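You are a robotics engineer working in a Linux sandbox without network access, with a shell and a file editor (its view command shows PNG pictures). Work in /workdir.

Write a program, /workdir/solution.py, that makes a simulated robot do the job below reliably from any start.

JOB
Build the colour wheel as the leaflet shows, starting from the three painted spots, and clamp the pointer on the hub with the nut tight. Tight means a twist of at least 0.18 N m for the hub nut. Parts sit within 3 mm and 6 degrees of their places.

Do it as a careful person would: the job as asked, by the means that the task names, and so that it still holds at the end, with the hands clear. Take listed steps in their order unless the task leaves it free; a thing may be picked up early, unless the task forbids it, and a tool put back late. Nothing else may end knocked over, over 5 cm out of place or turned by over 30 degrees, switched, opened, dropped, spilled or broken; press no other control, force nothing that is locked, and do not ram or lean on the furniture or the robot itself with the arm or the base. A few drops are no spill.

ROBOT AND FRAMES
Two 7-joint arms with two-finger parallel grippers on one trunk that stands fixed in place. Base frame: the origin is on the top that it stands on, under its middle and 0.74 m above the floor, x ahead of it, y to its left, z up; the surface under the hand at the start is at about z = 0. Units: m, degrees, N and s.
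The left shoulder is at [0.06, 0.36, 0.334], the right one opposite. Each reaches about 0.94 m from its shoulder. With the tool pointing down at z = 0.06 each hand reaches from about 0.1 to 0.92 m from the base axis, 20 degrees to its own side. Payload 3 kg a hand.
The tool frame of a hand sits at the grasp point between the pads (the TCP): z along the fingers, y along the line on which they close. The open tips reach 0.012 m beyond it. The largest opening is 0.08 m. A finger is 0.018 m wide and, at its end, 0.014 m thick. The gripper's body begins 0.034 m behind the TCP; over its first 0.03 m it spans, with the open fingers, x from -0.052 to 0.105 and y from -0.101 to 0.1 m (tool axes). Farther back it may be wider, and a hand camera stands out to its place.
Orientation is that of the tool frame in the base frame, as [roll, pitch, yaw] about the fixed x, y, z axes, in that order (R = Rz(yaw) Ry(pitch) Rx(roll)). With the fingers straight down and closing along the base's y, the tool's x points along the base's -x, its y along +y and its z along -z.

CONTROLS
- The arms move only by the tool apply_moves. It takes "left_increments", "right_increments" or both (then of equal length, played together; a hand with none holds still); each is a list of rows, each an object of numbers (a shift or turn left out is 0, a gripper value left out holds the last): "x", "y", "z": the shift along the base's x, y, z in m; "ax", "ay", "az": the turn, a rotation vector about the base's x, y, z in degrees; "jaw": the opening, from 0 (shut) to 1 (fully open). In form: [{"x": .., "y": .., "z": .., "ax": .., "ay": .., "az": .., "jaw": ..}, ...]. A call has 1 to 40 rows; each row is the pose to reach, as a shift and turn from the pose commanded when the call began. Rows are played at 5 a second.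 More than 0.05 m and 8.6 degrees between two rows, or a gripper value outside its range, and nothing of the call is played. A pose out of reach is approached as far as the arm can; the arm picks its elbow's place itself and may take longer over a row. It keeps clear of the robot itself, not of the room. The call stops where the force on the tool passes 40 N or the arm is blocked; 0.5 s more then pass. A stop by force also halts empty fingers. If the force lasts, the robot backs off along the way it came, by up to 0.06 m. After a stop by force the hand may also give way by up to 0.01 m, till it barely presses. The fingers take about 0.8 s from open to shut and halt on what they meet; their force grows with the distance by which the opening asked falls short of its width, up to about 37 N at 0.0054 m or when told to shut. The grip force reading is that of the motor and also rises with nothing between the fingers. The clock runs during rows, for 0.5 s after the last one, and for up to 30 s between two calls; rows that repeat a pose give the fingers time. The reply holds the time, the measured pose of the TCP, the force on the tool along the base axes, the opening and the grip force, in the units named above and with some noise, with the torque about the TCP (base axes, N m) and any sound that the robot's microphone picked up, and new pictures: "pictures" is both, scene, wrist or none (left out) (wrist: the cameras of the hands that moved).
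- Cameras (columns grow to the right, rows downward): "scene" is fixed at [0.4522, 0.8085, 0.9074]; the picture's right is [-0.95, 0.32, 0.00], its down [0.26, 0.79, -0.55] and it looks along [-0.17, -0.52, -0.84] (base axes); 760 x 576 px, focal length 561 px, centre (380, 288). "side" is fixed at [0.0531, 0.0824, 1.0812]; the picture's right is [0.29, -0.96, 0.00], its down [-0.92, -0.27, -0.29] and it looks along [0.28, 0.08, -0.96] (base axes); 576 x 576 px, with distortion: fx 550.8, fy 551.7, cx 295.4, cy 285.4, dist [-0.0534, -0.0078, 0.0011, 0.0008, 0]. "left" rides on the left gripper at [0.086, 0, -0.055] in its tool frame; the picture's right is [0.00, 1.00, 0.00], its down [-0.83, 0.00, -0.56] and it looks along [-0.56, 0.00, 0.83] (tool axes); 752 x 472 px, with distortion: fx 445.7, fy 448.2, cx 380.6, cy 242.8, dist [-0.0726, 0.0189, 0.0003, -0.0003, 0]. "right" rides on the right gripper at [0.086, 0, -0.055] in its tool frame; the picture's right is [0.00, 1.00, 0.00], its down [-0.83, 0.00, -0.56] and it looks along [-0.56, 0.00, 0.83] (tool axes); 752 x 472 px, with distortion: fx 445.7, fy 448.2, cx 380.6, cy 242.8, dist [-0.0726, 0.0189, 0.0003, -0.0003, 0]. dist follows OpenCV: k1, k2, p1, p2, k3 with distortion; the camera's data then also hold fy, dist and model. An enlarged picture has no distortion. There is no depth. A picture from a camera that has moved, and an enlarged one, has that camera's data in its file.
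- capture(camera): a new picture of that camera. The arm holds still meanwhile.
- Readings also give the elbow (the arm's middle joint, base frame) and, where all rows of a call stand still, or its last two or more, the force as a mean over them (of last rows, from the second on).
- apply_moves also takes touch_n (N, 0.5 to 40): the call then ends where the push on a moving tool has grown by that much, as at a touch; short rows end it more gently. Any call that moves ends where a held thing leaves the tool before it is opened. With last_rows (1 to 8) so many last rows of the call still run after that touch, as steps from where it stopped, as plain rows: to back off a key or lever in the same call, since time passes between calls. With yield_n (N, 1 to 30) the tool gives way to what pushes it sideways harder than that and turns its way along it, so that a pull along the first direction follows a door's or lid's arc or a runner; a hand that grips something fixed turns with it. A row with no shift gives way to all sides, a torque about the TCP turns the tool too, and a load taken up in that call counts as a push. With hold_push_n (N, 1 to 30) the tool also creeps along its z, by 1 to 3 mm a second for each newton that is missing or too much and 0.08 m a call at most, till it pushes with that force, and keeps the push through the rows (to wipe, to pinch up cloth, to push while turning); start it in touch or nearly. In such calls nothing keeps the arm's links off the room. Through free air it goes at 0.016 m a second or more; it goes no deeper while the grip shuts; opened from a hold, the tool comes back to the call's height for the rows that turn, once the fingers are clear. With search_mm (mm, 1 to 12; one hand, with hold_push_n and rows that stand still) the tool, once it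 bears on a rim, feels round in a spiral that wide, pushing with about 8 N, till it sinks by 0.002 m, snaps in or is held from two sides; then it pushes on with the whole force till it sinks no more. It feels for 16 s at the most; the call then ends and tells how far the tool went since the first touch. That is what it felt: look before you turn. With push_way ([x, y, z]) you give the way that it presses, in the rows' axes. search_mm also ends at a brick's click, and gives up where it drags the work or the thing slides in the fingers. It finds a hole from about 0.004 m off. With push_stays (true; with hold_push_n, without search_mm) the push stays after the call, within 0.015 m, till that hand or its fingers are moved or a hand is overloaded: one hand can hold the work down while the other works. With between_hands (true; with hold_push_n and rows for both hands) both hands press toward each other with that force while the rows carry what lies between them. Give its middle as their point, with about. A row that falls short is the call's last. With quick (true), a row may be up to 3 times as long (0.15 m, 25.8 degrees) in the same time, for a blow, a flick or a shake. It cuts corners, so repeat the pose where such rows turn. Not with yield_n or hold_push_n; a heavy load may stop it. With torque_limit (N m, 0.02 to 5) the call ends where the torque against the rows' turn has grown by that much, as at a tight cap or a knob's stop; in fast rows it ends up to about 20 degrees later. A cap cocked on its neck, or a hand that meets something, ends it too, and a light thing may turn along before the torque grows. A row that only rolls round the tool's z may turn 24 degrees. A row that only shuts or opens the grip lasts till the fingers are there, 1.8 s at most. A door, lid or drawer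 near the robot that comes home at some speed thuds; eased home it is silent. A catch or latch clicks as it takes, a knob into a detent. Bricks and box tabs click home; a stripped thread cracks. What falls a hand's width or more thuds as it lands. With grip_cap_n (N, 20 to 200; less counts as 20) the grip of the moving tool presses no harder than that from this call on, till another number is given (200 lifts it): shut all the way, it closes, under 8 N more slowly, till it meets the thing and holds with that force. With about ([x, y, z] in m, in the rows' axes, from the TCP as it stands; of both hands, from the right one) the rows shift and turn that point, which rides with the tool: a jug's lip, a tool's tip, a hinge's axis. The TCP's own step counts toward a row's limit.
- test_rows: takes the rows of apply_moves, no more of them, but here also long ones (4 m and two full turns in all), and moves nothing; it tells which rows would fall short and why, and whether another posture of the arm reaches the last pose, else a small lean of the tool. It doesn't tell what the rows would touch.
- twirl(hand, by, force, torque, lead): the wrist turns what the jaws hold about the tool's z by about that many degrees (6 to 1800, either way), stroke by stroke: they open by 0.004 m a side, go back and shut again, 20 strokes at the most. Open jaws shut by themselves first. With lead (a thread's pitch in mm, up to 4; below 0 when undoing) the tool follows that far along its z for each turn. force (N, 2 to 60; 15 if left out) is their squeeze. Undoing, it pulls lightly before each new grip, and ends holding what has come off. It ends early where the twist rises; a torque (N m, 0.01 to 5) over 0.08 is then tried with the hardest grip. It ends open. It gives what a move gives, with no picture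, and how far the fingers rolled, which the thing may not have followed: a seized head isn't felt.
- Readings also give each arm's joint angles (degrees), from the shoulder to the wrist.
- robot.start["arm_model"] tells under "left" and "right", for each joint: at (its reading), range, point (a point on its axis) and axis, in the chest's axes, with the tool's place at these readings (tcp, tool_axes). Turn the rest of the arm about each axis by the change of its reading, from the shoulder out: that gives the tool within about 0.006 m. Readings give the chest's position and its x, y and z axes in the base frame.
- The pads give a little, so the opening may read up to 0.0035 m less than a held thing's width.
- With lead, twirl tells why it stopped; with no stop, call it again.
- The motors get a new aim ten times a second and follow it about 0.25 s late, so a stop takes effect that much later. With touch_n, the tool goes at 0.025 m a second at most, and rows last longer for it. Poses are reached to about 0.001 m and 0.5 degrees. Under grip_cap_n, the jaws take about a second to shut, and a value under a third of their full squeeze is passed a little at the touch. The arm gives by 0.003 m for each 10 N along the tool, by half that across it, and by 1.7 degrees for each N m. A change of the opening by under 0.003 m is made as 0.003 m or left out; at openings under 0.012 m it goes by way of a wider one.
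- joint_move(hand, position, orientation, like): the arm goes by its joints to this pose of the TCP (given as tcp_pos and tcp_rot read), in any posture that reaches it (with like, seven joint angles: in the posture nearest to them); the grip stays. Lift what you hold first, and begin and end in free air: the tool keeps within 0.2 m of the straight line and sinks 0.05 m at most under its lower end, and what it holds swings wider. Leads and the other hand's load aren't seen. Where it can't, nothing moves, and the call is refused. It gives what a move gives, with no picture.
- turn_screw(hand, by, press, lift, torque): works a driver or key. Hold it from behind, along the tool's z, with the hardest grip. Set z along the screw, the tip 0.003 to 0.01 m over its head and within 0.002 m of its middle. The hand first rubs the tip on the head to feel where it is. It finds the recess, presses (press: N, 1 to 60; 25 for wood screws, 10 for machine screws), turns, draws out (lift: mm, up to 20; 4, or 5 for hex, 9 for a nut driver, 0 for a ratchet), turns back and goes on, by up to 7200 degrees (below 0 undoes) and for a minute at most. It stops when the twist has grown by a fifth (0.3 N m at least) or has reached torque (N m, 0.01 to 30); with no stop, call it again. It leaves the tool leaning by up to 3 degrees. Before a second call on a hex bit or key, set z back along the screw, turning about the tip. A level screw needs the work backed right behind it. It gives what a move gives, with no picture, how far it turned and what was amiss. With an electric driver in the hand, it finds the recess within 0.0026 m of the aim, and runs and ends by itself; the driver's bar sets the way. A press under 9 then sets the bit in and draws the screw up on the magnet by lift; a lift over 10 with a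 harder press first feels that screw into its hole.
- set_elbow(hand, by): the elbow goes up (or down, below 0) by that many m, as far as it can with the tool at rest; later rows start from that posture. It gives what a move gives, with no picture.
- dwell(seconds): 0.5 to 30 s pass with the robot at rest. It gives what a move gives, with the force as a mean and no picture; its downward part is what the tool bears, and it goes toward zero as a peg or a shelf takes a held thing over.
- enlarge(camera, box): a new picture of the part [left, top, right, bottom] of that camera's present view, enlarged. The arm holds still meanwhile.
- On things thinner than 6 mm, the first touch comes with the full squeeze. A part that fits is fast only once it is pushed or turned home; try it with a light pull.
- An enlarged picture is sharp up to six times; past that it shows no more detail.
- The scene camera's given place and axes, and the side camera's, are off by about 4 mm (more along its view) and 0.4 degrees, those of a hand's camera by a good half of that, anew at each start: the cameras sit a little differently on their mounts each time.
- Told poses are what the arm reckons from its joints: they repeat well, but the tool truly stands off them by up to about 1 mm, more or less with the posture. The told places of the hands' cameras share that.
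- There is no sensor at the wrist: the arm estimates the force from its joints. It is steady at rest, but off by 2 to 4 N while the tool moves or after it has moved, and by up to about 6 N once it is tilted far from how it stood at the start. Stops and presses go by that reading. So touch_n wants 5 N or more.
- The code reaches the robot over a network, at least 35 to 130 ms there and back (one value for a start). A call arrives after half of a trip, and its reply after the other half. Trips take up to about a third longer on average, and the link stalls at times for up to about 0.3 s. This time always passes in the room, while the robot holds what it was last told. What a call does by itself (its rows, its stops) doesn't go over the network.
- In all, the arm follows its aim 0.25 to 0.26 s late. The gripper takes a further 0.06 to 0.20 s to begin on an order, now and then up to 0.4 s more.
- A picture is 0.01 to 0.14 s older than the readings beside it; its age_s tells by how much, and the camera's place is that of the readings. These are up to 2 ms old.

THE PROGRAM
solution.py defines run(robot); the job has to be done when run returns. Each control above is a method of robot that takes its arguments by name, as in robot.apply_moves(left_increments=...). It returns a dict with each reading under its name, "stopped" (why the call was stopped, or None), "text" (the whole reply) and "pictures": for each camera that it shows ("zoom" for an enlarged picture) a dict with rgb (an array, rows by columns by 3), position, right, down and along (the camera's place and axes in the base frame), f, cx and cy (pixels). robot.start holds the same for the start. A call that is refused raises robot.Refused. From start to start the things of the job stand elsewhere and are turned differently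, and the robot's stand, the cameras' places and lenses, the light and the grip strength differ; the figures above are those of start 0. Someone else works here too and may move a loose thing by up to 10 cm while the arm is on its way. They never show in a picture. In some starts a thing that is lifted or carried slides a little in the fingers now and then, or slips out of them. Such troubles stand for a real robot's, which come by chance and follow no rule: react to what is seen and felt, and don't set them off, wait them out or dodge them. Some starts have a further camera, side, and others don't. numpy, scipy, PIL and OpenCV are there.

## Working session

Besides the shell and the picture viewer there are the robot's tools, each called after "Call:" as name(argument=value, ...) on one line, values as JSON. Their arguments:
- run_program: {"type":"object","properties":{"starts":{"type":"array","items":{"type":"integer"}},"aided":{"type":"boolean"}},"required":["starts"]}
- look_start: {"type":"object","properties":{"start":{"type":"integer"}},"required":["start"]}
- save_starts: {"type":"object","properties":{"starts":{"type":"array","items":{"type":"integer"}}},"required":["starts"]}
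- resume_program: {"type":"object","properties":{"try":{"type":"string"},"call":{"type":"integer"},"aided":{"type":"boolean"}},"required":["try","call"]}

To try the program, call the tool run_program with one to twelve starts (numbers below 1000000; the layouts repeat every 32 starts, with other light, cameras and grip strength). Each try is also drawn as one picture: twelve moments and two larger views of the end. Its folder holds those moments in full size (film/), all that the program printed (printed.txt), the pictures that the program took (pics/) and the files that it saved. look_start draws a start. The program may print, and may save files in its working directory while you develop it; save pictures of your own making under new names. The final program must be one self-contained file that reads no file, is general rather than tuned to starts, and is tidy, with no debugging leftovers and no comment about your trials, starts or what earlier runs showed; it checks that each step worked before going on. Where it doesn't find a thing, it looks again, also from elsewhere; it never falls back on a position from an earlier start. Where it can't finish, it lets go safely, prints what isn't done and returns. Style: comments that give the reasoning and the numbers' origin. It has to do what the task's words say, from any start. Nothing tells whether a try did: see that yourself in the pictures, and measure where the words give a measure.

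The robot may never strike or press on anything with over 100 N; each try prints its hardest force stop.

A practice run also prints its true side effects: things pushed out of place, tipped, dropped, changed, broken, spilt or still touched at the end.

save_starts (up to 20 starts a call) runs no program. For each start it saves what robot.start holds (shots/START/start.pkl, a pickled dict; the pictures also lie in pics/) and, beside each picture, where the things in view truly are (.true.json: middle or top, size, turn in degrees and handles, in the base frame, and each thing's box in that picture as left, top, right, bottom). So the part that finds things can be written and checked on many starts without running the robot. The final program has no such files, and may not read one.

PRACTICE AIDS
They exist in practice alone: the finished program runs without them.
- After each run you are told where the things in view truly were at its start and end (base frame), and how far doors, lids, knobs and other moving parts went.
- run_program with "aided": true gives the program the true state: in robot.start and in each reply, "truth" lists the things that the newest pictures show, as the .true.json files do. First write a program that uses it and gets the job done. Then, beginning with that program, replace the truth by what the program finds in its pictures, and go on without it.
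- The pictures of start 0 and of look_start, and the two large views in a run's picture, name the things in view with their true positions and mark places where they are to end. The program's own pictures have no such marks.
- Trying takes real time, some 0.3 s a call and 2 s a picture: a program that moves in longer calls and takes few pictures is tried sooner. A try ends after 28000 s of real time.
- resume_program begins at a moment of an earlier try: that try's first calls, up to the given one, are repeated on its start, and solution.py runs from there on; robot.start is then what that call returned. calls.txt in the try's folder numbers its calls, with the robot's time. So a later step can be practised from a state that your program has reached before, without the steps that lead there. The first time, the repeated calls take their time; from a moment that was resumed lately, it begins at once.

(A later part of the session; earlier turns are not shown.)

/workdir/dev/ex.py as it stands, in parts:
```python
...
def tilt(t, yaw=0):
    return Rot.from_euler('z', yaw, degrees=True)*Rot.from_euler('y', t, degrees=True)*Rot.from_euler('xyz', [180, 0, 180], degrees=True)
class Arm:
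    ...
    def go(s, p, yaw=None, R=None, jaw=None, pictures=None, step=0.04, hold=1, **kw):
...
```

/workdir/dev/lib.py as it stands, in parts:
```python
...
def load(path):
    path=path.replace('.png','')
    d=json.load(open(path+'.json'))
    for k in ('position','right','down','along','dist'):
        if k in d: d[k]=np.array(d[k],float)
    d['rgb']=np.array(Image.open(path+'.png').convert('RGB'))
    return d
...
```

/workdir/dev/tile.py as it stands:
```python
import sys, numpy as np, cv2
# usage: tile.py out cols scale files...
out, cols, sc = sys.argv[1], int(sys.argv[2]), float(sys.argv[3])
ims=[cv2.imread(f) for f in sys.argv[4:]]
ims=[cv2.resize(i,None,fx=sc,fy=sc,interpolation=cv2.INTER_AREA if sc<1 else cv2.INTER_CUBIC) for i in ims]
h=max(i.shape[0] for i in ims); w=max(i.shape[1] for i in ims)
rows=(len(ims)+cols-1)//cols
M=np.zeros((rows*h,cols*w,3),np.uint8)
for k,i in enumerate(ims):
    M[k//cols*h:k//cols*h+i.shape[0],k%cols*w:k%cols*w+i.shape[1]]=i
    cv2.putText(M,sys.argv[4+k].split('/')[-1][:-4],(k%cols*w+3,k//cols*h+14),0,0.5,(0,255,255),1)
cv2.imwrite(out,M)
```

Call:
run_program(starts=[0])

```text
start 0: the program ran to its end; ended at 35 s after 131 calls; force stops 0; side effects: none; picture: runs/006_start0/film.png
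truly, at the start (base frame, m): colour wheel disc middle [0.355, 0.2, 0.028], turned -90.0 degrees; primrose tint tile middle [0.423, -0.235, 0.011], turned -173.0 degrees; peach tint tile middle [0.395, -0.097, 0.011], turned -90.0 degrees; rose tint tile middle [0.395, 0.497, 0.011], turned -90.0 degrees; lilac tint tile middle [0.504, -0.14, 0.011], turned -131.0 degrees; sky tint tile middle [0.462, 0.014, 0.011], turned -12.0 degrees; mint tint tile middle [0.315, 0.405, 0.011], turned -90.0 degrees; yellow hue tile middle [0.247, 0.394, 0.011], turned 87.0 degrees; yellow orange hue tile middle [0.315, 0.497, 0.011], turned -90.0 degrees; orange hue tile middle [0.315, -0.097, 0.011], turned -90.0 degrees; red orange hue tile middle [0.315, 0.589, 0.011], turned -90.0 degrees; red hue tile middle [0.378, -0.016, 0.011], turned -92.0 degrees; red violet hue tile middle [0.395, 0.405, 0.011], turned -90.0 degrees; violet hue tile middle [0.422, -0.165, 0.011], turned -2.0 degrees; blue violet hue tile middle [0.235, 0.497, 0.011], turned -90.0 degrees; blue hue tile middle [0.208, -0.161, 0.011], turned -134.0 degrees
truly, at the end (base frame, m): colour wheel disc middle [0.355, 0.2, 0.028], turned -90.0 degrees; primrose tint tile middle [0.423, -0.235, 0.011], turned -173.0 degrees; peach tint tile middle [0.395, -0.097, 0.011], turned -90.0 degrees; rose tint tile middle [0.395, 0.497, 0.011], turned -90.0 degrees; lilac tint tile middle [0.504, -0.14, 0.011], turned -131.0 degrees; sky tint tile middle [0.462, 0.014, 0.011], turned -12.0 degrees; mint tint tile middle [0.315, 0.405, 0.011], turned -90.0 degrees; yellow hue tile middle [0.247, 0.394, 0.011], turned 87.0 degrees; yellow orange hue tile middle [0.315, 0.497, 0.011], turned -90.0 degrees;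 orange hue tile middle [0.315, -0.097, 0.011], turned -90.0 degrees; red orange hue tile middle [0.315, 0.589, 0.011], turned -90.0 degrees; red hue tile middle [0.378, -0.016, 0.011], turned -92.0 degrees; red violet hue tile middle [0.395, 0.405, 0.011], turned -90.0 degrees; violet hue tile middle [0.422, -0.165, 0.011], turned -2.0 degrees; blue violet hue tile middle [0.235, 0.497, 0.011], turned -90.0 degrees; blue hue tile middle [0.208, -0.161, 0.011], turned -134.0 degrees
 base axes)
R 0.19 -15 180 every row is in reach
R 0.19 -35 90 right hand would fall short: row 2, 3 (row 2: the arm would meet the robot's body; short by 0.019 m and 0.0 degrees; no clear posture reaches the last pose from here; it does with the tool turned by [-5.0, 30.0, 0.0] degrees about the base axes)
R 0.19 -35 -90 right hand would fall short: row 1, 2, 3 (row 1: the arm would meet the robot's body; short by 0.037 m and 18.0 degrees; no clear posture reaches the last pose from here; it does with the tool turned by [17.0, 25.0, 0.0] degrees about the base axes)
R 0.19 -35 0 right hand would fall short: row 2, 3 (row 2: the arm would meet the robot's body; short by 0.026 m and 0.0 degrees; no clear posture reaches the last pose from here; it does with the tool turned by [-5.0, 30.0, 0.0] degrees about the base axes)
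R 0.19 -35 180 every row is in reach
R 0.2 -15 90 right hand would fall short: row 2, 3 (row 2: the arm would meet the robot's body; short by 0.01 m and 0.0 degrees; no clear posture reaches the last pose from here; it does with the tool turned by [-7.0, 13.0, 0.0] degrees about the base axes)
R 0.2 -15 -90 right hand would fall short: row 1, 2, 3 (row 1: the arm would meet the robot's body; short by 0.006 m and 2.0 degrees; no clear posture reaches the last pose from here; it does with the tool turned by [4.0, 14.0, 0.0] degrees about the base axes)
R 0.2 -15 0 right hand would fall short: row 2, 3 (row 2: the arm would meet the robot's body; short by 0.019 m and 0.0 degrees; no clear posture reaches the last pose from here; it does with the tool turned by [-7.0, 13.0, 0.0] degrees about the base axes)
R 0.2 -15 180 every row is in reach
R 0.2 -35 90 right hand would fall short: row 2, 3 (row 2: the arm would meet the robot's body; short by 0.008 m and 0.0 degrees; no clear posture reaches the last pose from here; it does with the tool turned by [-3.0, 15.0, 0.0] degrees about the base axes)
R 0.2 -35 -90 right hand would fall short: row 1, 2, 3 (row 1: the arm would meet the robot's body; short by 0.037 m and 18.0 degrees; no clear posture reaches the last pose from here; it does with the tool turned by [9.0, 12.0, 0.0] degrees about the base axes)
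R 0.2 -35 0 right hand would fall short: row 2, 3 (row 2: the arm would meet the robot's body; short by 0.015 m and 0.0 degrees; no clear posture reaches the last pose from here; it does with the tool turned by [-3.0, 15.0, 0.0] degrees about the base axes)
R 0.2 -35 180 every row is in reach
```

```bash
cd /workdir; python3 - <<'E'
import re
L=open('runs/006_start0/printed.txt').read().split('\n')
rows={}
for l in L:
    if l[:2] in ('L ','R '):
        a=l.split(' ',4); t=a[4]
        if 'every' in t: s='ok'
        else:
            m=re.search(r'row ([\d, ]+) \(row \d: (.*?); short by ([\d.]+) m and ([\d.]+)',t)
            s=(m.group(1).replace(', ','')+':'+m.group(2).split()[-1]+m.group(3)[2:] if m else t)+('N' if 'no clear' in t else 'P')
        rows.setdefault(tuple(a[:3]),[]).append(s)
    else: print(l[:150])
for k,v in rows.items(): print(k,' '.join(f'{s:14s}' for s in v))
print(set(re.sub(r'[-\d.]+','#',l.split('(',1)[1]) for l in L if l[:2] in ('L ','R ') and '(' in l))
E
P=runs/006_start0/pics; ls $P/*png | tail -4;  python3 dev/tile.py view/b.png 2 1 $(ls $P/*_right.png | tail -3)
```

```text
left [0.4 0.3 0.3] None [0.3995, 0.3, 0.2996] [179.9, 0.2, -90.1] [0.8, 0.9, 1.5] 0.0801 0.1 [-3.1, -35.5, 12.9, 156.6, 8.5, 58.6, 93.0] 3.2
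right [ 0.4  -0.05  0.28] None [0.3996, -0.0498, 0.2807] [-179.5, 56.2, -89.7] [0.9, -0.1, -0.3] 0.0801 0.0 [29.9, -16.2, 2.0, 152.9, 85.5, 45.3, -125
left [0.4 0.3 0.3] None [0.3996, 0.2999, 0.2998] [-179.8, -0.1, -179.9] [2.2, -1.6, 1.7] 0.0801 0.1 [15.7, -34.9, -5.7, 156.8, -3.6, 58.1, 13.1] 10.2
left [0.4  0.25 0.3 ] None [0.3996, 0.2502, 0.2997] [179.9, 0.1, -89.9] [2.3, 0.6, 1.3] 0.0399 0.0 [1.3, -33.4, 16.2, 154.7, 10.4, 58.1, 99.6] 13.4
left [0.4 0.3 0.3] None [0.4002, 0.2994, 0.3] [-179.8, -0.1, 179.7] [0.2, -2.7, 1.7] 0.0801 0.0 [15.5, -34.7, -5.4, 156.6, -3.3, 58.1, 12.5] 16.7
right [ 0.4  -0.15  0.3 ] None [0.3997, -0.1505, 0.3005] [180.0, 0.0, 179.7] [0.8, 0.9, -1.7] 0.0801 0.1 [-7.5, -29.9, 37.5, 147.5, 20.8, 58.8, 15.3] 
left [0.36 0.55 0.15] None [0.3599, 0.5501, 0.1499] [180.0, 0.0, -180.0] [1.0, -1.0, 2.3] 0.0801 0.1 [-1.1, -13.7, -35.2, 163.8, -16.6, 28.4, -20.8] 2
right [ 0.4  -0.15  0.15] None [0.3999, -0.15, 0.1501] [-180.0, 0.0, 179.9] [1.1, 0.4, -0.8] 0.0801 0.0 [-14.5, -6.8, 48.1, 156.1, 10.6, 28.8, 24.3] 2
18.18758535385132
left [0.3 0.7 0.2] None [0.3002, 0.7004, 0.1999] [180.0, 0.0, -180.0] [1.9, -1.5, 1.0] 0.0801 0.1 [-8.7, -14.2, -47.8, 151.5, -16.5, 39.3, -42.7] 30.7

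('L', '0.3', '0.45') 23:body026P    ok             ok             ok             ok             ok             ok             ok            
('L', '0.25', '0.45') 23:body07P     23:shoulder)051P 23:shoulder)049P 23:shoulder)049P 23:shoulder)049P 23:shoulder)05P 23:shoulder)05P 23:shoulder)05P
('L', '0.2', '0.5') 23:body103P    23:shoulder)091P 23:shoulder)078P 23:shoulder)078N 23:shoulder)078P 23:shoulder)078N 23:shoulder)078P 23:shoulder)078P
('L', '0.18', '0.5') 23:body123P    23:body123P    23:shoulder)099P 23:shoulder)099N 23:shoulder)099P 23:shoulder)099N 23:shoulder)099P 23:shoulder)099N
('L', '0.22', '0.39') 23:body126P    23:shoulder)107P 23:shoulder)107N 23:shoulder)106N 23:shoulder)107N 23:shoulder)107N 23:shoulder)107N 23:shoulder)105N
('L', '0.2', '0.3') 23:body198N    23:shoulder)175N 23:shoulder)175N 23:shoulder)175N 23:shoulder)175N 23:shoulder)175N 23:shoulder)175N 23:shoulder)172N
('L', '0.25', '0.25') 23:body2P      23:body166P    23:body166P    23:body166P    23:body166P    23:body166P    23:body166P    23:body166P   
('L', '0.2', '0.2') 23:body272P    23:shoulder)243P 23:shoulder)243P 23:shoulder)243N 23:shoulder)243P 23:shoulder)243P 23:shoulder)243P 23:shoulder)244P
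('R', '0.13', '-15') 23:body088N    123:body006N   23:body092N    23:body033N   
('R', '0.13', '-35') 23:body08N     123:body037N   23:body084N    23:body028N   
('R', '0.15', '-15') 23:body067N    123:body006N   23:body074N    23:body009N   
('R', '0.15', '-35') 23:body059N    123:body037N   23:body065N    23:body008N   
('R', '0.16', '-15') 23:body057N    123:body006N   23:body065N    ok            
('R', '0.16', '-35') 23:body049N    123:body037N   23:body056N    ok            
('R', '0.17', '-15') 23:body047N    123:body006N   23:body056N    ok            
('R', '0.17', '-35') 23:body039N    123:body037N   23:body045N    ok            
('R', '0.18', '-15') 23:body036N    123:body006N   23:body045N    ok            
('R', '0.18', '-35') 23:body029N    123:body037N   23:body036N    ok            
('R', '0.19', '-15') 23:body023N    123:body006N   23:body034N    ok            
('R', '0.19', '-35') 23:body019N    123:body037N   23:body026N    ok            
('R', '0.2', '-15') 23:body01N     123:body006N   23:body019N    ok            
('R', '0.2', '-35') 23:body008N    123:body037N   23:body015N    ok            
{"row #: the arm would meet the robot's body; short by # m and # degrees; no clear posture reaches the last pose from here)", 'row #: joint # at its end (# is at the shoulder); short by # m and # degrees; another posture of the arm reaches the last pose)', "row #: the arm would meet the robot's body; short by # m and # degrees; no clear posture reaches the last pose from here; it does with the tool turned by [#, #, #] degrees about the base axes)", 'row #: joint # at its end (# is at the shoulder); short by # m and # degrees; no clear posture reaches the last pose from here; it does with the tool turned by [#, #, #] degrees about the base axes)', 'row #: joint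 #, # at its end (# is at the shoulder); short by # m and # degrees; another posture of the arm reaches the last pose)', 'row #: joint # at its end (# is at the shoulder); short by # m and # degrees; no clear posture reaches the last pose from here)', "row #: the arm would meet the robot's body; short by # m and # degrees; another posture of the arm reaches the last pose)"}
runs/006_start0/pics/000_side.png
runs/006_start0/pics/002_right.png
runs/006_start0/pics/005_right.png
runs/006_start0/pics/008_right.png
```

View /workdir/view/b.png

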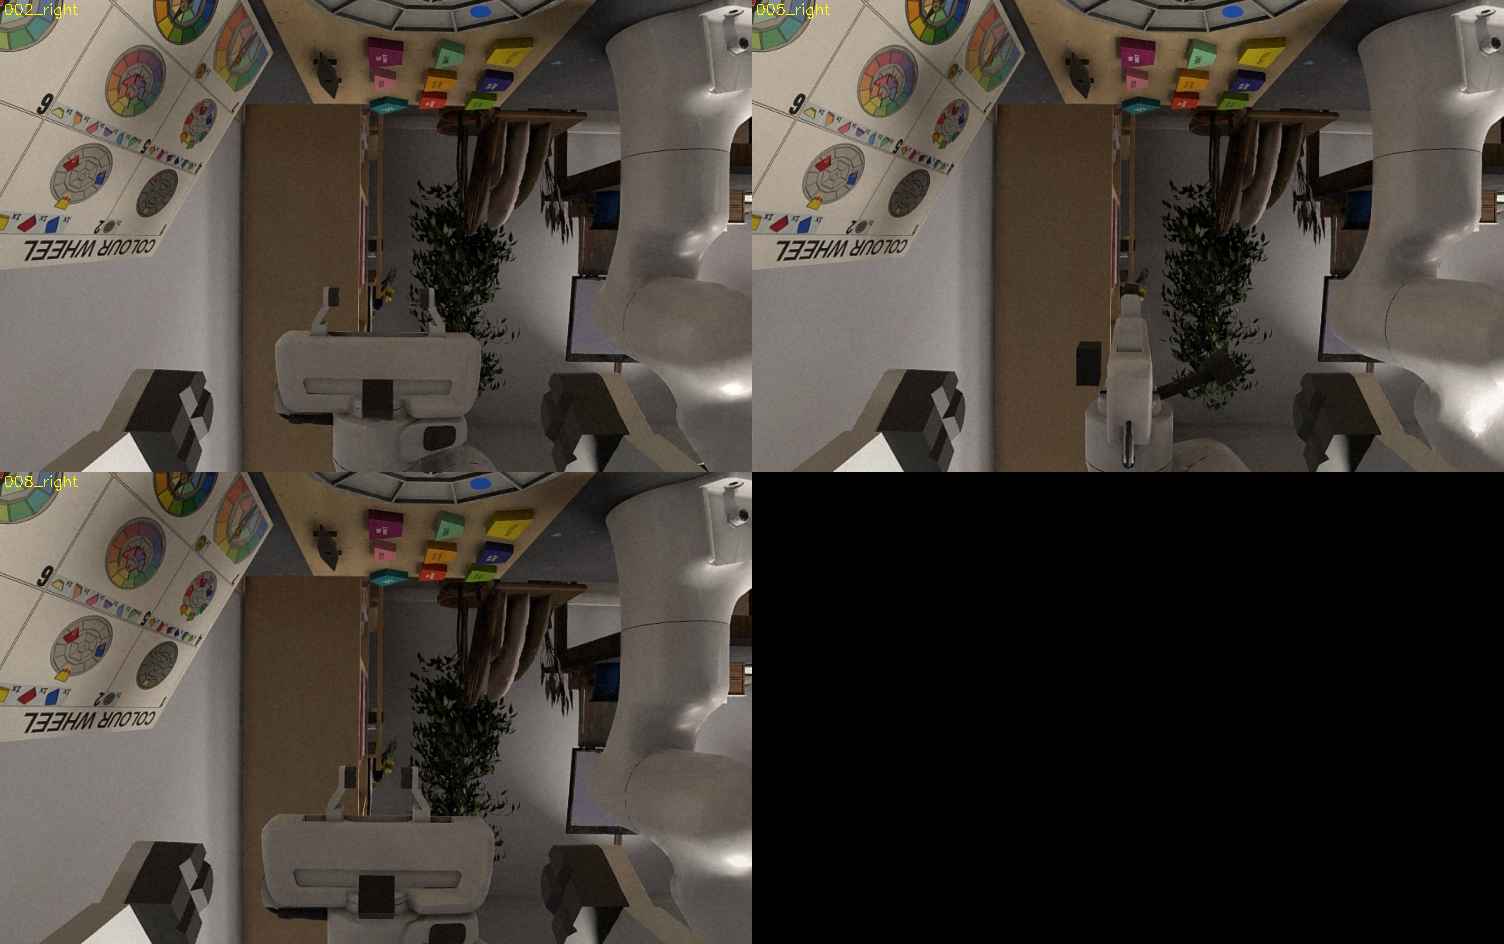

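```bash
cd /workdir; cat >> dev/lib.py <<'E'
def truth(s):
    T={}
    for f in glob.glob(f'/workdir/shots/{s}/pics/*.true.json'):
        for t in json.load(open(f))['things']: T[t['name']]=t
    return T
E
cat > dev/t5.py <<'E'
from lib import *
import collections
names=collections.Counter(); allp=[]
for s in range(32):
    T=truth(s); names.update(T.keys()); d=T['colour wheel disc']['centre']; out=[]
    for n,t in T.items():
        if 'disc' in n: continue
        p=np.array(t['centre']); allp.append(np.r_[p,t['tilt']])
        for b,l in (((0.06,0.36),'L'),((0.06,-0.36),'R')):
            v=p[:2]-b; r=np.hypot(*v)
            if r<0.235:
                a=(t['yaw']+90-np.degrees(np.arctan2(v[1],v[0]))+90)%180-90
                out.append(f"{l}:{n.split()[0][:3]}({p[0]:.2f},{p[1]:.2f}) r{r:.3f} a{abs(a):.0f}")
    print(s,f"D{np.hypot(d[0]-.06,d[1]-.36):.3f}",'; '.join(out))
a=np.array(allp); print(a.min(0),a.max(0)); print(collections.Counter(a[:,3])); print(collections.Counter(a[:,2])); print([k for k in names])
E
python3 dev/t5.py
```

```text
0 D0.336 L:yel(0.25,0.39) r0.190 a13; L:blu(0.23,0.50) r0.222 a38
1 D0.301 L:yel(0.18,0.50) r0.186 a35
2 D0.336 L:yel(0.23,0.41) r0.181 a14; L:blu(0.18,0.50) r0.182 a14; R:blu(0.18,-0.24) r0.175 a65
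3 D0.337 L:yel(0.18,0.40) r0.128 a10; L:blu(0.21,0.50) r0.200 a83; R:blu(0.19,-0.24) r0.174 a5
4 D0.269 L:min(0.27,0.46) r0.226 a25; L:yel(0.18,0.46) r0.157 a37; L:blu(0.16,0.55) r0.213 a51
5 D0.301 L:yel(0.23,0.52) r0.229 a4
6 D0.301 L:yel(0.23,0.50) r0.218 a7
7 D0.287 L:yel(0.18,0.51) r0.192 a61
8 D0.261 L:min(0.27,0.41) r0.210 a12; L:yel(0.20,0.40) r0.143 a25; L:yel(0.23,0.51) r0.224 a32; L:blu(0.13,0.50) r0.155 a18; R:blu(0.18,-0.22) r0.184 a37
9 D0.315 L:yel(0.25,0.47) r0.224 a52
10 D0.336 L:yel(0.23,0.41) r0.181 a14; L:blu(0.23,0.50) r0.222 a38; R:blu(0.18,-0.25) r0.167 a63
11 D0.336 L:yel(0.23,0.41) r0.181 a14; L:blu(0.20,0.54) r0.226 a10; R:blu(0.24,-0.22) r0.229 a64
12 D0.336 L:yel(0.23,0.41) r0.181 a14; L:blu(0.23,0.50) r0.222 a38; R:blu(0.20,-0.20) r0.216 a62
13 D0.336 R:pri(0.21,-0.24) r0.192 a83; L:yel(0.23,0.41) r0.181 a14; L:blu(0.23,0.50) r0.222 a38
14 D0.336 L:yel(0.24,0.41) r0.191 a34; L:blu(0.19,0.51) r0.198 a80; R:blu(0.20,-0.18) r0.233 a15
15 D0.336 L:yel(0.21,0.39) r0.154 a79; R:blu(0.20,-0.22) r0.201 a61
16 D0.300 L:yel(0.19,0.50) r0.191 a39
17 D0.336 L:yel(0.21,0.39) r0.152 a83; L:blu(0.18,0.47) r0.168 a52; R:blu(0.21,-0.25) r0.184 a9
18 D0.336 L:yel(0.23,0.41) r0.181 a14; L:blu(0.19,0.52) r0.203 a34; R:blu(0.24,-0.22) r0.229 a17
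19 D0.282 L:yel(0.23,0.47) r0.206 a35
20 D0.252 L:yel(0.17,0.50) r0.175 a24
21 D0.302 L:yel(0.20,0.46) r0.177 a85; R:blu(0.21,-0.20) r0.223 a1
22 D0.315 L:yel(0.22,0.43) r0.171 a62; L:blu(0.18,0.55) r0.225 a45; R:blu(0.19,-0.20) r0.205 a25
23 D0.293 L:min(0.27,0.42) r0.222 a75; L:yel(0.18,0.38) r0.124 a80; L:blu(0.18,0.50) r0.185 a48; R:blu(0.20,-0.23) r0.193 a60
24 D0.336 L:yel(0.23,0.41) r0.181 a14; L:blu(0.22,0.51) r0.216 a43; R:blu(0.21,-0.21) r0.216 a71
25 D0.336 L:yel(0.18,0.38) r0.123 a81; L:red(0.18,0.46) r0.157 a67; R:blu(0.18,-0.21) r0.196 a78
26 D0.260 L:yel(0.21,0.51) r0.209 a72
27 D0.331 L:yel(0.21,0.37) r0.147 a87; L:blu(0.21,0.48) r0.196 a49; R:blu(0.20,-0.21) r0.204 a19
28 D0.326 L:min(0.29,0.39) r0.230 a5; L:yel(0.22,0.38) r0.163 a49; L:blu(0.20,0.48) r0.187 a38; R:blu(0.20,-0.25) r0.179 a1
29 D0.336 L:min(0.24,0.41) r0.184 a90; L:yel(0.18,0.48) r0.170 a81; R:blu(0.21,-0.22) r0.202 a69
30 D0.330 L:yel(0.23,0.41) r0.176 a15
31 D0.301 L:yel(0.18,0.49) r0.176 a54
[ 0.128 -0.25   0.009  0.   ] [5.31e-01 7.30e-01 1.10e-02 1.20e+01]
Counter({np.float64(0.0): 437, np.float64(6.0): 16, np.float64(7.0): 7, np.float64(9.0): 6, np.float64(8.0): 6, np.float64(5.0): 5, np.float64(12.0): 2, np.float64(10.0): 1})
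Counter({np.float64(0.011): 437, np.float64(0.01): 30, np.float64(0.009): 13})
['colour wheel disc', 'primrose tint tile', 'peach tint tile', 'rose tint tile', 'lilac tint tile', 'sky tint tile', 'mint tint tile', 'yellow hue tile', 'yellow orange hue tile', 'orange hue tile', 'red orange hue tile', 'red hue tile', 'red violet hue tile', 'violet hue tile', 'blue violet hue tile', 'blue hue tile', 'blue green hue tile']
```

```bash
cd /workdir; cat dev/ex.py > solution.py; cat >> solution.py <<'E'
def run(robot):
    L, R = Arm(robot, 'left'), Arm(robot, 'right')
    L.go([0.40, 0.30, 0.22], yaw=90, jaw=0.39)
    R.go([0.40, -0.05, 0.28], R=tilt(-56,90), hold=3)
    robot.enlarge(camera='right', box=[250,170,510,400])
    L.go([0.40, 0.30, 0.22], yaw=0, hold=3)
    robot.enlarge(camera='right', box=[250,170,510,400])
    R.go([0.40, -0.15, 0.25], R=tilt(0,0))
    # turn the disc
    c=np.array([0.3546,0.1996])
    L.go([*c,0.10], yaw=0, jaw=0.45)
    L.go([*c,0.032], step=0.02, hold=2)
    L.go([*c,0.032], jaw=0, hold=5)
    o=L.go([*c,0.032], yaw=-30, hold=2); print(o['left_ft_torque'])
    o=L.go([*c,0.032], yaw=-60, hold=2, pictures='wrist'); print(o['left_ft_torque'])
    o=L.go([*c,0.032], yaw=0, hold=2); print(o['left_ft_torque'])
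    L.go([*c,0.032], jaw=0.45, hold=3)
    L.go([*c,0.10], step=0.02, pictures='wrist')
    # pointer
    L.go([0.45,0.479,0.10], yaw=-90, jaw=0.55)
    L.go([0.4747,0.479,0.10], yaw=-90, pictures='wrist')
    L.go([0.4747,0.479,0.024], step=0.02, hold=2, pictures='wrist')
    L.go([0.4747,0.479,0.024], jaw=0, hold=5, pictures='wrist')
    L.go([0.4747,0.479,0.10], step=0.02, pictures='wrist')
    L.go([*c,0.10], yaw=0, pictures='wrist')
    L.go([*c,0.066], step=0.02, hold=2, pictures='wrist')
    L.go([*c,0.0405], step=0.005, hold=2, pictures='wrist', touch_n=8)
    L.go([*c,0.0405], jaw=0.5, hold=3)
    L.go([*c,0.12], step=0.02, pictures='wrist')
    L.go([0.35,0.55,0.2])
    # nut
    n=[0.5069,-0.0442]
    R.go([*n,0.12], jaw=0.6)
    R.go([*n,0.022], step=0.02, hold=2, pictures='wrist')
    R.go([*n,0.022], jaw=0, hold=5, pictures='wrist')
    R.go([0.48,-0.0442,0.10], step=0.02)
    R.go([*c,0.10], pictures='wrist')
    R.go([*c,0.075], pictures='wrist', hold=2)
    R.go([*c,0.060], step=0.003, pictures='wrist', touch_n=6)
E
```

```text
(no output)
```

Call:
run_program(starts=[0])

```text
start 0: the program ran to its end; ended at 64 s after 32 calls; force stops 0; side effects: wheel nut is still touched; picture: runs/007_start0/film.png
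truly, at the start (base frame, m): colour wheel disc middle [0.355, 0.2, 0.028], turned -90.0 degrees; primrose tint tile middle [0.423, -0.235, 0.011], turned -173.0 degrees; peach tint tile middle [0.395, -0.097, 0.011], turned -90.0 degrees; rose tint tile middle [0.395, 0.497, 0.011], turned -90.0 degrees; lilac tint tile middle [0.504, -0.14, 0.011], turned -131.0 degrees; sky tint tile middle [0.462, 0.014, 0.011], turned -12.0 degrees; mint tint tile middle [0.315, 0.405, 0.011], turned -90.0 degrees; yellow hue tile middle [0.247, 0.394, 0.011], turned 87.0 degrees; yellow orange hue tile middle [0.315, 0.497, 0.011], turned -90.0 degrees; orange hue tile middle [0.315, -0.097, 0.011], turned -90.0 degrees; red orange hue tile middle [0.315, 0.589, 0.011], turned -90.0 degrees; red hue tile middle [0.378, -0.016, 0.011], turned -92.0 degrees; red violet hue tile middle [0.395, 0.405, 0.011], turned -90.0 degrees; violet hue tile middle [0.422, -0.165, 0.011], turned -2.0 degrees; blue violet hue tile middle [0.235, 0.497, 0.011], turned -90.0 degrees; blue hue tile middle [0.208, -0.161, 0.011], turned -134.0 degrees
truly, at the end (base frame, m): colour wheel disc middle [0.354, 0.2, 0.028], turned -83.0 degrees; primrose tint tile middle [0.423, -0.235, 0.011], turned -173.0 degrees; peach tint tile middle [0.395, -0.097, 0.011], turned -90.0 degrees; rose tint tile middle [0.395, 0.497, 0.011], turned -90.0 degrees; lilac tint tile middle [0.504, -0.14, 0.011], turned -131.0 degrees; sky tint tile middle [0.462, 0.014, 0.011], turned -12.0 degrees; mint tint tile middle [0.315, 0.405, 0.011], turned -90.0 degrees; yellow hue tile middle [0.247, 0.394, 0.011], turned 87.0 degrees; yellow orange hue tile middle [0.315, 0.497, 0.011], turned -90.0 degrees;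 orange hue tile middle [0.315, -0.097, 0.011], turned -90.0 degrees; red orange hue tile middle [0.315, 0.589, 0.011], turned -90.0 degrees; red hue tile middle [0.378, -0.016, 0.011], turned -92.0 degrees; red violet hue tile middle [0.395, 0.405, 0.011], turned -90.0 degrees; violet hue tile middle [0.422, -0.165, 0.011], turned -2.0 degrees; blue violet hue tile middle [0.235, 0.497, 0.011], turned -90.0 degrees; blue hue tile middle [0.208, -0.161, 0.011], turned -134.0 degrees
None [0.3543, 0.1994, 0.1201] [179.9, 0.2, 179.8] [2.6, -1.9, 0.1] 0.0403 0.1 [30.6, -8.2, -2.3, 167.9, -1.4, 20.1, 29.4] 48.4
left [0.35 0.55 0.2 ] None [0.3494, 0.5505, 0.2] [180.0, 0.2, 179.8] [1.6, -2.6, 0.6] 0.0403 0.1 [14.3, -34.1, -53.8, 162.0, -38.3, 46.6, -6.0] 51.1
right [ 0.5069 -0.0442  0.12  ] None [0.5074, -0.0439, 0.1196] [-179.7, -0.1, -179.9] [1.4, 0.7, -1.2] 0.0479 0.0 [-5.0, 25.4, 39.4, 126.5, -27.3, 36.8, 54.0] 52.9
right [ 0.5069 -0.0442  0.022 ] None [0.5075, -0.0444, 0.0226] [-179.8, -0.1, -179.9] [1.9, 1.2, -0.2] 0.0479 0.0 [4.1, 37.7, 27.8, 123.1, -38.0, 28.0, 61.3] 54.9
right [ 0.5069 -0.0442  0.022 ] None [0.5075, -0.0445, 0.0226] [-179.7, 0.0, -179.9] [1.8, 0.9, -0.1] 0.0269 36.6 [4.1, 37.7, 27.8, 123.1, -38.0, 28.0, 61.3] 57.1
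right [ 0.48   -0.0442  0.1   ] None [0.4801, -0.0443, 0.1007] [-179.8, -0.1, -179.9] [1.3, 0.4, -2.2] 0.0269 36.6 [-2.1, 24.5, 37.0, 130.9, -28.0, 32.4, 56.5] 58.9
right [0.3546 0.1996 0.1   ] None [0.3547, 0.1998, 0.1005] [-179.8, 0.0, -179.9] [1.3, 0.8, -0.9] 0.0269 37.0 [28.0, 40.0, 36.8, 106.7, -33.4, 44.7, 82.9] 61.0
right [0.3546 0.1996 0.075 ] None [0.3549, 0.1996, 0.0756] [-179.7, 0.0, -179.9] [2.0, 0.7, -0.7] 0.0269 37.3 [29.5, 42.6, 34.8, 106.2, -34.9, 42.7, 83.8] 62.2
right [0.3546 0.1996 0.06  ] stopped in row 5 (right hand): the force on the tool changed by as much as was asked; the commanded pose now lies on the row's line, as far along as the tool got [0.3553, 0.1996, 0.0642] [-179.7, -0.1, -179.9] [1.9, -0.1, 1.1] 0.0269 36.9 [30.2, 43.8, 33.9, 105.7, -35.5, 41.9, 84.1] 63.9
clock: 63.9
left_tcp_pos: [0.3498, 0.5501, 0.2004]
left_tcp_rot: [180.0, 0.2, 179.8]
left_contact_force: [1.5, -2.5, 1.1]
left_ft_torque: [0.39, 0.32, 0.03]
left_opening: 0.0403
left_grip_force: 0.1
left_joint angles: [14.2, -34.0, -53.6, 162.0, -38.2, 46.5, -5.9]
left_elbow: [-0.055, 0.4582, 0.623]
right_tcp_pos: [0.3553, 0.1996, 0.0642]
right_tcp_rot: [-179.7, -0.1, -179.9]
right_contact_force: [1.9, -0.1, 1.1]
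right_ft_torque: [-0.07, 0.31, 0.01]
right_opening: 0.0269
right_grip_force: 36.9
right_joint angles: [30.2, 43.8, 33.9, 105.7, -35.5, 41.9, 84.1]
right_elbow: [0.269, -0.1848, 0.515]
right joints allow a turn about the tool's z of: [80.0, -310.0]
chest position: [0.0001, 0.0001, 0.334]
chest axes: [[1.0, 0.0, 0.0], [0.0, 1.0, 0.0], [0.0, 0.0, 1.0]]
stopped in row 5 (right hand): the force on the tool changed by as much as was asked; the commanded pose now lies on the row's line, as far along as the tool got
```

```bash
cd /workdir; sed -n 5,30p runs/007_start0/printed.txt | sed 's/\] \[[^]]*\] [0-9.]*$/]/' | cut -c1-140; P=runs/007_start0/pics; python3 dev/tile.py view/b.png 4 0.66 $(ls $P/*.png | grep -v 000_);  python3 dev/tile.py view/a.png 2 1.3 $(ls $P/*zoom.png)
```

```text
left [0.3546 0.1996 0.1   ] None [0.3537, 0.1993, 0.0996] [-180.0, 0.1, -179.8] [1.4, 0.7, 3.2] 0.0364 0.0 [24.3, -3.4, 4.7, 167.8, 0.9, 15.
left [0.3546 0.1996 0.032 ] None [0.3543, 0.1993, 0.0321] [-179.9, 0.1, -179.8] [0.0, -1.3, 2.0] 0.0364 0.0 [26.5, 13.9, 0.5, 164.8, -5.9, 1
left [0.3546 0.1996 0.032 ] None [0.3543, 0.1993, 0.0321] [-180.0, 0.1, -179.8] [0.6, -0.9, 1.6] 0.0238 37.1 [26.8, 13.9, 0.2, 164.7, -6.0, 
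left [0.3546 0.1996 0.032 ] None [0.3544, 0.1989, 0.032] [180.0, 0.2, 150.4] [1.0, -1.2, 2.0] 0.0234 37.5 [21.6, 14.1, 2.1, 164.2, -18.5, 1.
[0.18, 0.06, 0.26]
left [0.3546 0.1996 0.032 ] None [0.354, 0.1998, 0.032] [-179.9, 0.1, 120.4] [-0.4, -1.0, 2.1] 0.0234 36.8 [15.3, 14.5, 5.3, 163.4, -30.2, 2
[0.09, -0.2, 0.23]
left [0.3546 0.1996 0.032 ] None [0.354, 0.1996, 0.0319] [-180.0, 0.2, 179.7] [-1.2, 0.3, 2.8] 0.0234 36.5 [27.1, 13.9, 0.0, 164.8, -5.6, 1.
[-0.19, 0.2, -0.27]
left [0.3546 0.1996 0.032 ] None [0.354, 0.1996, 0.0319] [-180.0, 0.2, -179.8] [0.9, 0.0, 1.1] 0.0353 0.2 [27.2, 14.0, 0.0, 164.8, -5.4, 1.0
left [0.3546 0.1996 0.1   ] None [0.3542, 0.1997, 0.1001] [-180.0, 0.2, -179.8] [1.8, -1.1, -0.5] 0.0353 0.0 [24.1, -3.5, 4.7, 167.8, 0.6, 1
left [0.45  0.479 0.1  ] None [0.4493, 0.479, 0.1001] [-179.9, -0.1, 90.1] [0.4, -1.6, 1.4] 0.0434 0.1 [4.6, 5.9, -20.3, 154.8, 5.7, 19.9, -
left [0.4747 0.479  0.1   ] None [0.4745, 0.4788, 0.0996] [-179.9, -0.1, 90.2] [0.3, -2.1, 1.8] 0.0434 0.1 [4.5, 8.9, -19.0, 150.3, 7.5, 21.
left [0.4747 0.479  0.024 ] None [0.4744, 0.479, 0.0242] [-179.9, -0.1, 90.2] [1.7, -1.2, 0.9] 0.0434 0.2 [-2.9, 22.8, -9.2, 147.3, 18.8, 10
left [0.4747 0.479  0.024 ] None [0.4744, 0.479, 0.0242] [-179.9, -0.1, 90.2] [2.0, -1.3, 1.2] 0.0255 37.5 [-2.9, 22.8, -9.2, 147.3, 18.8, 1
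left [0.4747 0.479  0.1   ] None [0.4745, 0.4788, 0.1] [-179.9, -0.1, 90.2] [0.9, -0.5, 0.1] 0.0255 37.1 [3.6, 8.8, -18.3, 150.4, 7.2, 21.5,
left [0.3546 0.1996 0.1   ] None [0.3543, 0.1997, 0.0997] [180.0, 0.2, 179.8] [2.8, -0.1, 1.0] 0.0255 36.9 [25.7, -3.3, 3.0, 167.7, 0.3, 15.
left [0.3546 0.1996 0.066 ] None [0.3543, 0.1995, 0.0658] [180.0, 0.2, 179.8] [1.9, -0.5, 2.0] 0.0255 37.2 [25.4, 5.2, 2.6, 166.7, -2.4, 8.0
left [0.3546 0.1996 0.0405] stopped in row 7 (left hand): the force on the tool changed by as much as was asked; the commanded pose now lies
clock: 45.4
left_tcp_pos: [0.3546, 0.1997, 0.0419]
left_tcp_rot: [180.0, 0.1, 179.8]
left_contact_force: [0.8, -1.2, 2.3]
left_ft_torque: [0.31, 0.08, 0.02]
left_opening: 0.0255
left_grip_force: 36.1
```

View /workdir/view/b.png

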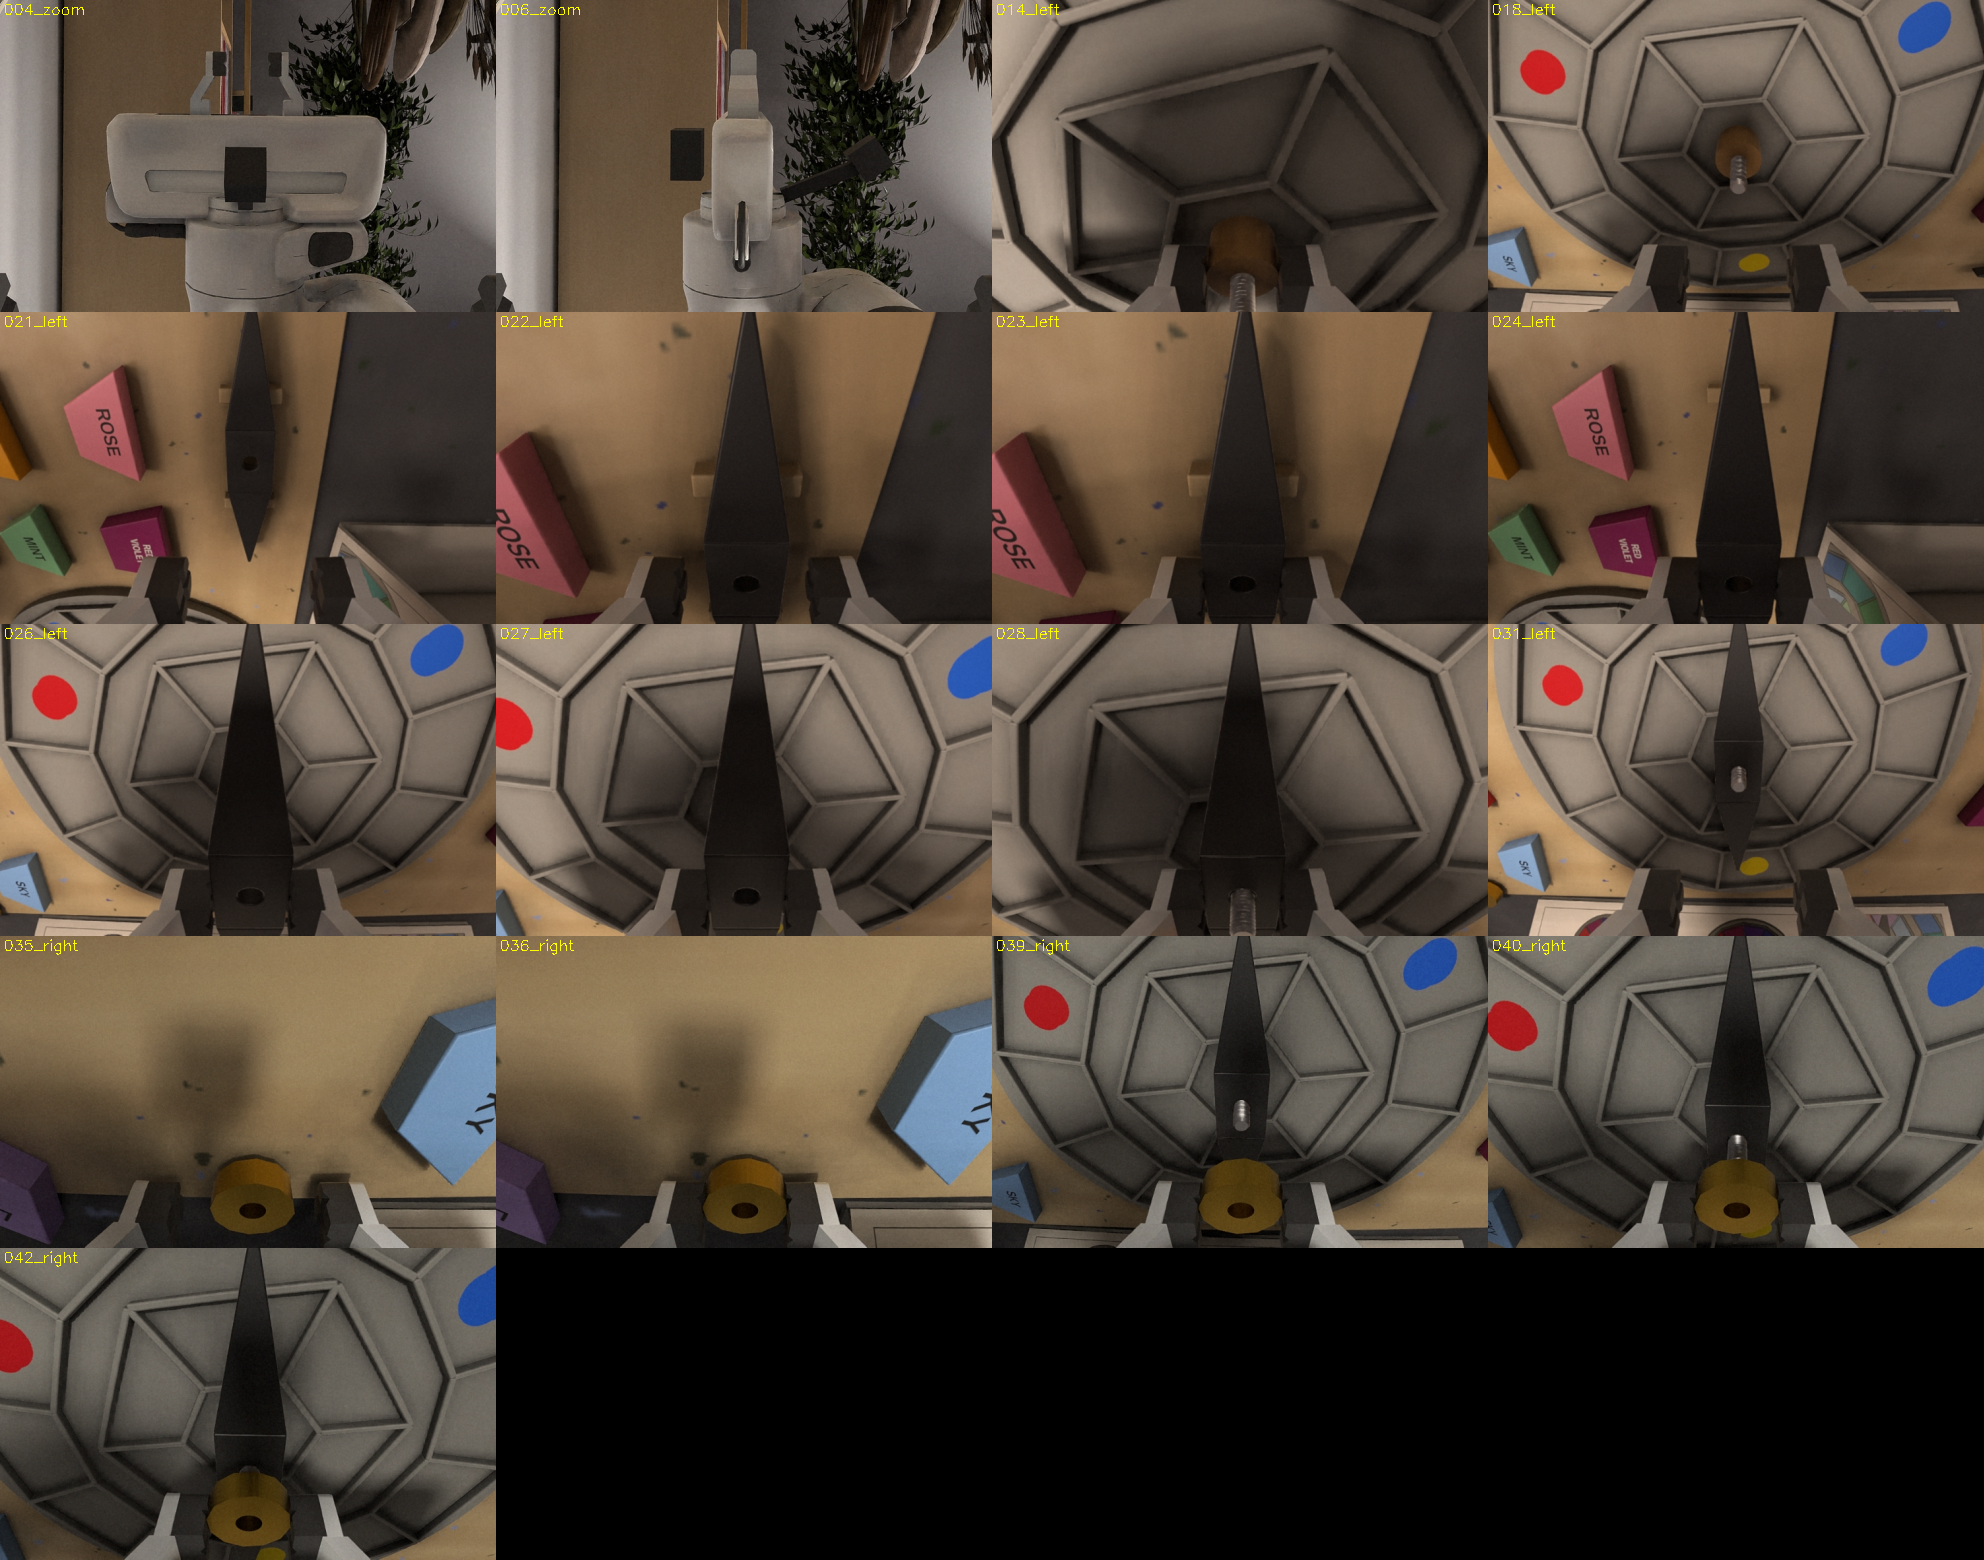

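```bash
cd /workdir; cat dev/ex.py > solution.py; cat >> solution.py <<'E'
def brief(o,h='right'):
    print(o['stopped'],[ (k[6:],o[k]) for k in o if k.startswith(h) and 'elbow' not in k],o['clock'],[l for l in o['text'].split('\n') if not l.startswith(('left','right_','chest','clock'))])
def run(robot):
    L, R = Arm(robot, 'left'), Arm(robot, 'right')
    for i in range(5):
        o=robot.twirl(hand='right',by=360,force=15,torque=0.25,lead=2.0); brief(o)
        robot.capture(camera='right')
E
```

```text
(no output)
```

Call:
resume_program(try="runs/007_start0", call=32)

```text
start 0: the program ran to its end; ended at 207 s after 10 calls; force stops 0; side effects: none; picture: runs/008_start0/film.png
truly, at the start (base frame, m): colour wheel disc middle [0.355, 0.2, 0.028], turned -90.0 degrees; primrose tint tile middle [0.423, -0.235, 0.011], turned -173.0 degrees; peach tint tile middle [0.395, -0.097, 0.011], turned -90.0 degrees; rose tint tile middle [0.395, 0.497, 0.011], turned -90.0 degrees; lilac tint tile middle [0.504, -0.14, 0.011], turned -131.0 degrees; sky tint tile middle [0.462, 0.014, 0.011], turned -12.0 degrees; mint tint tile middle [0.315, 0.405, 0.011], turned -90.0 degrees; yellow hue tile middle [0.247, 0.394, 0.011], turned 87.0 degrees; yellow orange hue tile middle [0.315, 0.497, 0.011], turned -90.0 degrees; orange hue tile middle [0.315, -0.097, 0.011], turned -90.0 degrees; red orange hue tile middle [0.315, 0.589, 0.011], turned -90.0 degrees; red hue tile middle [0.378, -0.016, 0.011], turned -92.0 degrees; red violet hue tile middle [0.395, 0.405, 0.011], turned -90.0 degrees; violet hue tile middle [0.422, -0.165, 0.011], turned -2.0 degrees; blue violet hue tile middle [0.235, 0.497, 0.011], turned -90.0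 degrees; blue hue tile middle [0.208, -0.161, 0.011], turned -134.0 degrees
truly, at the end (base frame, m): colour wheel disc middle [0.353, 0.199, 0.028], turned -83.0 degrees; primrose tint tile middle [0.423, -0.235, 0.011], turned -173.0 degrees; peach tint tile middle [0.395, -0.097, 0.011], turned -90.0 degrees; rose tint tile middle [0.395, 0.497, 0.011], turned -90.0 degrees; lilac tint tile middle [0.504, -0.14, 0.011], turned -131.0 degrees; sky tint tile middle [0.462, 0.014, 0.011], turned -12.0 degrees; mint tint tile middle [0.315, 0.405, 0.011], turned -90.0 degrees; yellow hue tile middle [0.247, 0.394, 0.011], turned 87.0 degrees; yellow orange hue tile middle [0.315, 0.497, 0.011], turned -90.0 degrees; orange hue tile middle [0.315, -0.097, 0.011], turned -90.0 degrees; red orange hue tile middle [0.315, 0.589, 0.011], turned -90.0 degrees; red hue tile middle [0.378, -0.016, 0.011], turned -92.0 degrees; red violet hue tile middle [0.395, 0.405, 0.011], turned -90.0 degrees; violet hue tile middle [0.422, -0.165, 0.011], turned -2.0 degrees; blue violet hue tile middle [0.235, 0.497, 0.011], turned -90.0 degrees; blue hue tile middle [0.208, -0.161, 0.011], turned -134.0 degrees
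None [('tcp_pos', [0.3537, 0.1996, 0.0623]), ('tcp_rot', [-179.8, -0.6, 180.0]), ('contact_force', [1.8, -0.3, 0.3]), ('mean force', [1.36, -0.23, 0.42]), ('ft_torque', [-0.01, 0.32, -0.1]), ('opening', 0.042), ('grip_force', 0.0), ('joint angles', [54.9, 37.4, 7.5, 107.6, -7.1, 35.9, 66.7])] 91.5 ['fingers rolled: 360.0', 'strokes: 3']
None [('tcp_pos', [0.3541, 0.1993, 0.0613]), ('tcp_rot', [180.0, -0.5, 179.8]), ('contact_force', [1.1, 0.5, -0.6]), ('mean force', [0.98, 0.3, -0.58]), ('ft_torque', [-0.17, 0.23, -0.02]), ('opening', 0.042), ('grip_force', 0.1), ('joint angles', [55.7, 37.5, 6.6, 107.7, -6.2, 35.4, 66.3])] 120.2 ['fingers rolled: 360.0', 'strokes: 3']
None [('tcp_pos', [0.3543, 0.1992, 0.0596]), ('tcp_rot', [179.9, -0.9, 179.8]), ('contact_force', [1.8, -0.1, 0.0]), ('mean force', [1.87, -0.3, -0.05]), ('ft_torque', [0.07, 0.25, -0.05]), ('opening', 0.0423), ('grip_force', 0.0), ('joint angles', [55.9, 37.7, 6.4, 107.5, -5.3, 35.4, 65.5])] 149.5 ['fingers rolled: 360.0', 'strokes: 3']
None [('tcp_pos', [0.3544, 0.199, 0.0582]), ('tcp_rot', [179.7, -0.9, 179.7]), ('contact_force', [2.7, 0.1, 0.6]), ('mean force', [2.68, -0.02, 0.47]), ('ft_torque', [-0.06, 0.39, 0.0]), ('opening', 0.0406), ('grip_force', 0.0), ('joint angles', [56.2, 37.7, 6.0, 107.7, -4.9, 35.0, 65.3])] 178.2 ['fingers rolled: 360.0', 'strokes: 3']
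None [('tcp_pos', [0.3541, 0.1987, 0.0568]), ('tcp_rot', [179.3, -0.9, 179.4]), ('contact_force', [0.7, -0.2, -0.5]), ('mean force', [0.51, -0.32, -0.45]), ('ft_torque', [0.02, 0.2, -0.06]), ('opening', 0.0395), ('grip_force', 0.0), ('joint angles', [56.3, 37.7, 5.9, 108.1, -4.4, 34.2, 65.2])] 206.7 ['fingers rolled: 360.0', 'strokes: 3']
```

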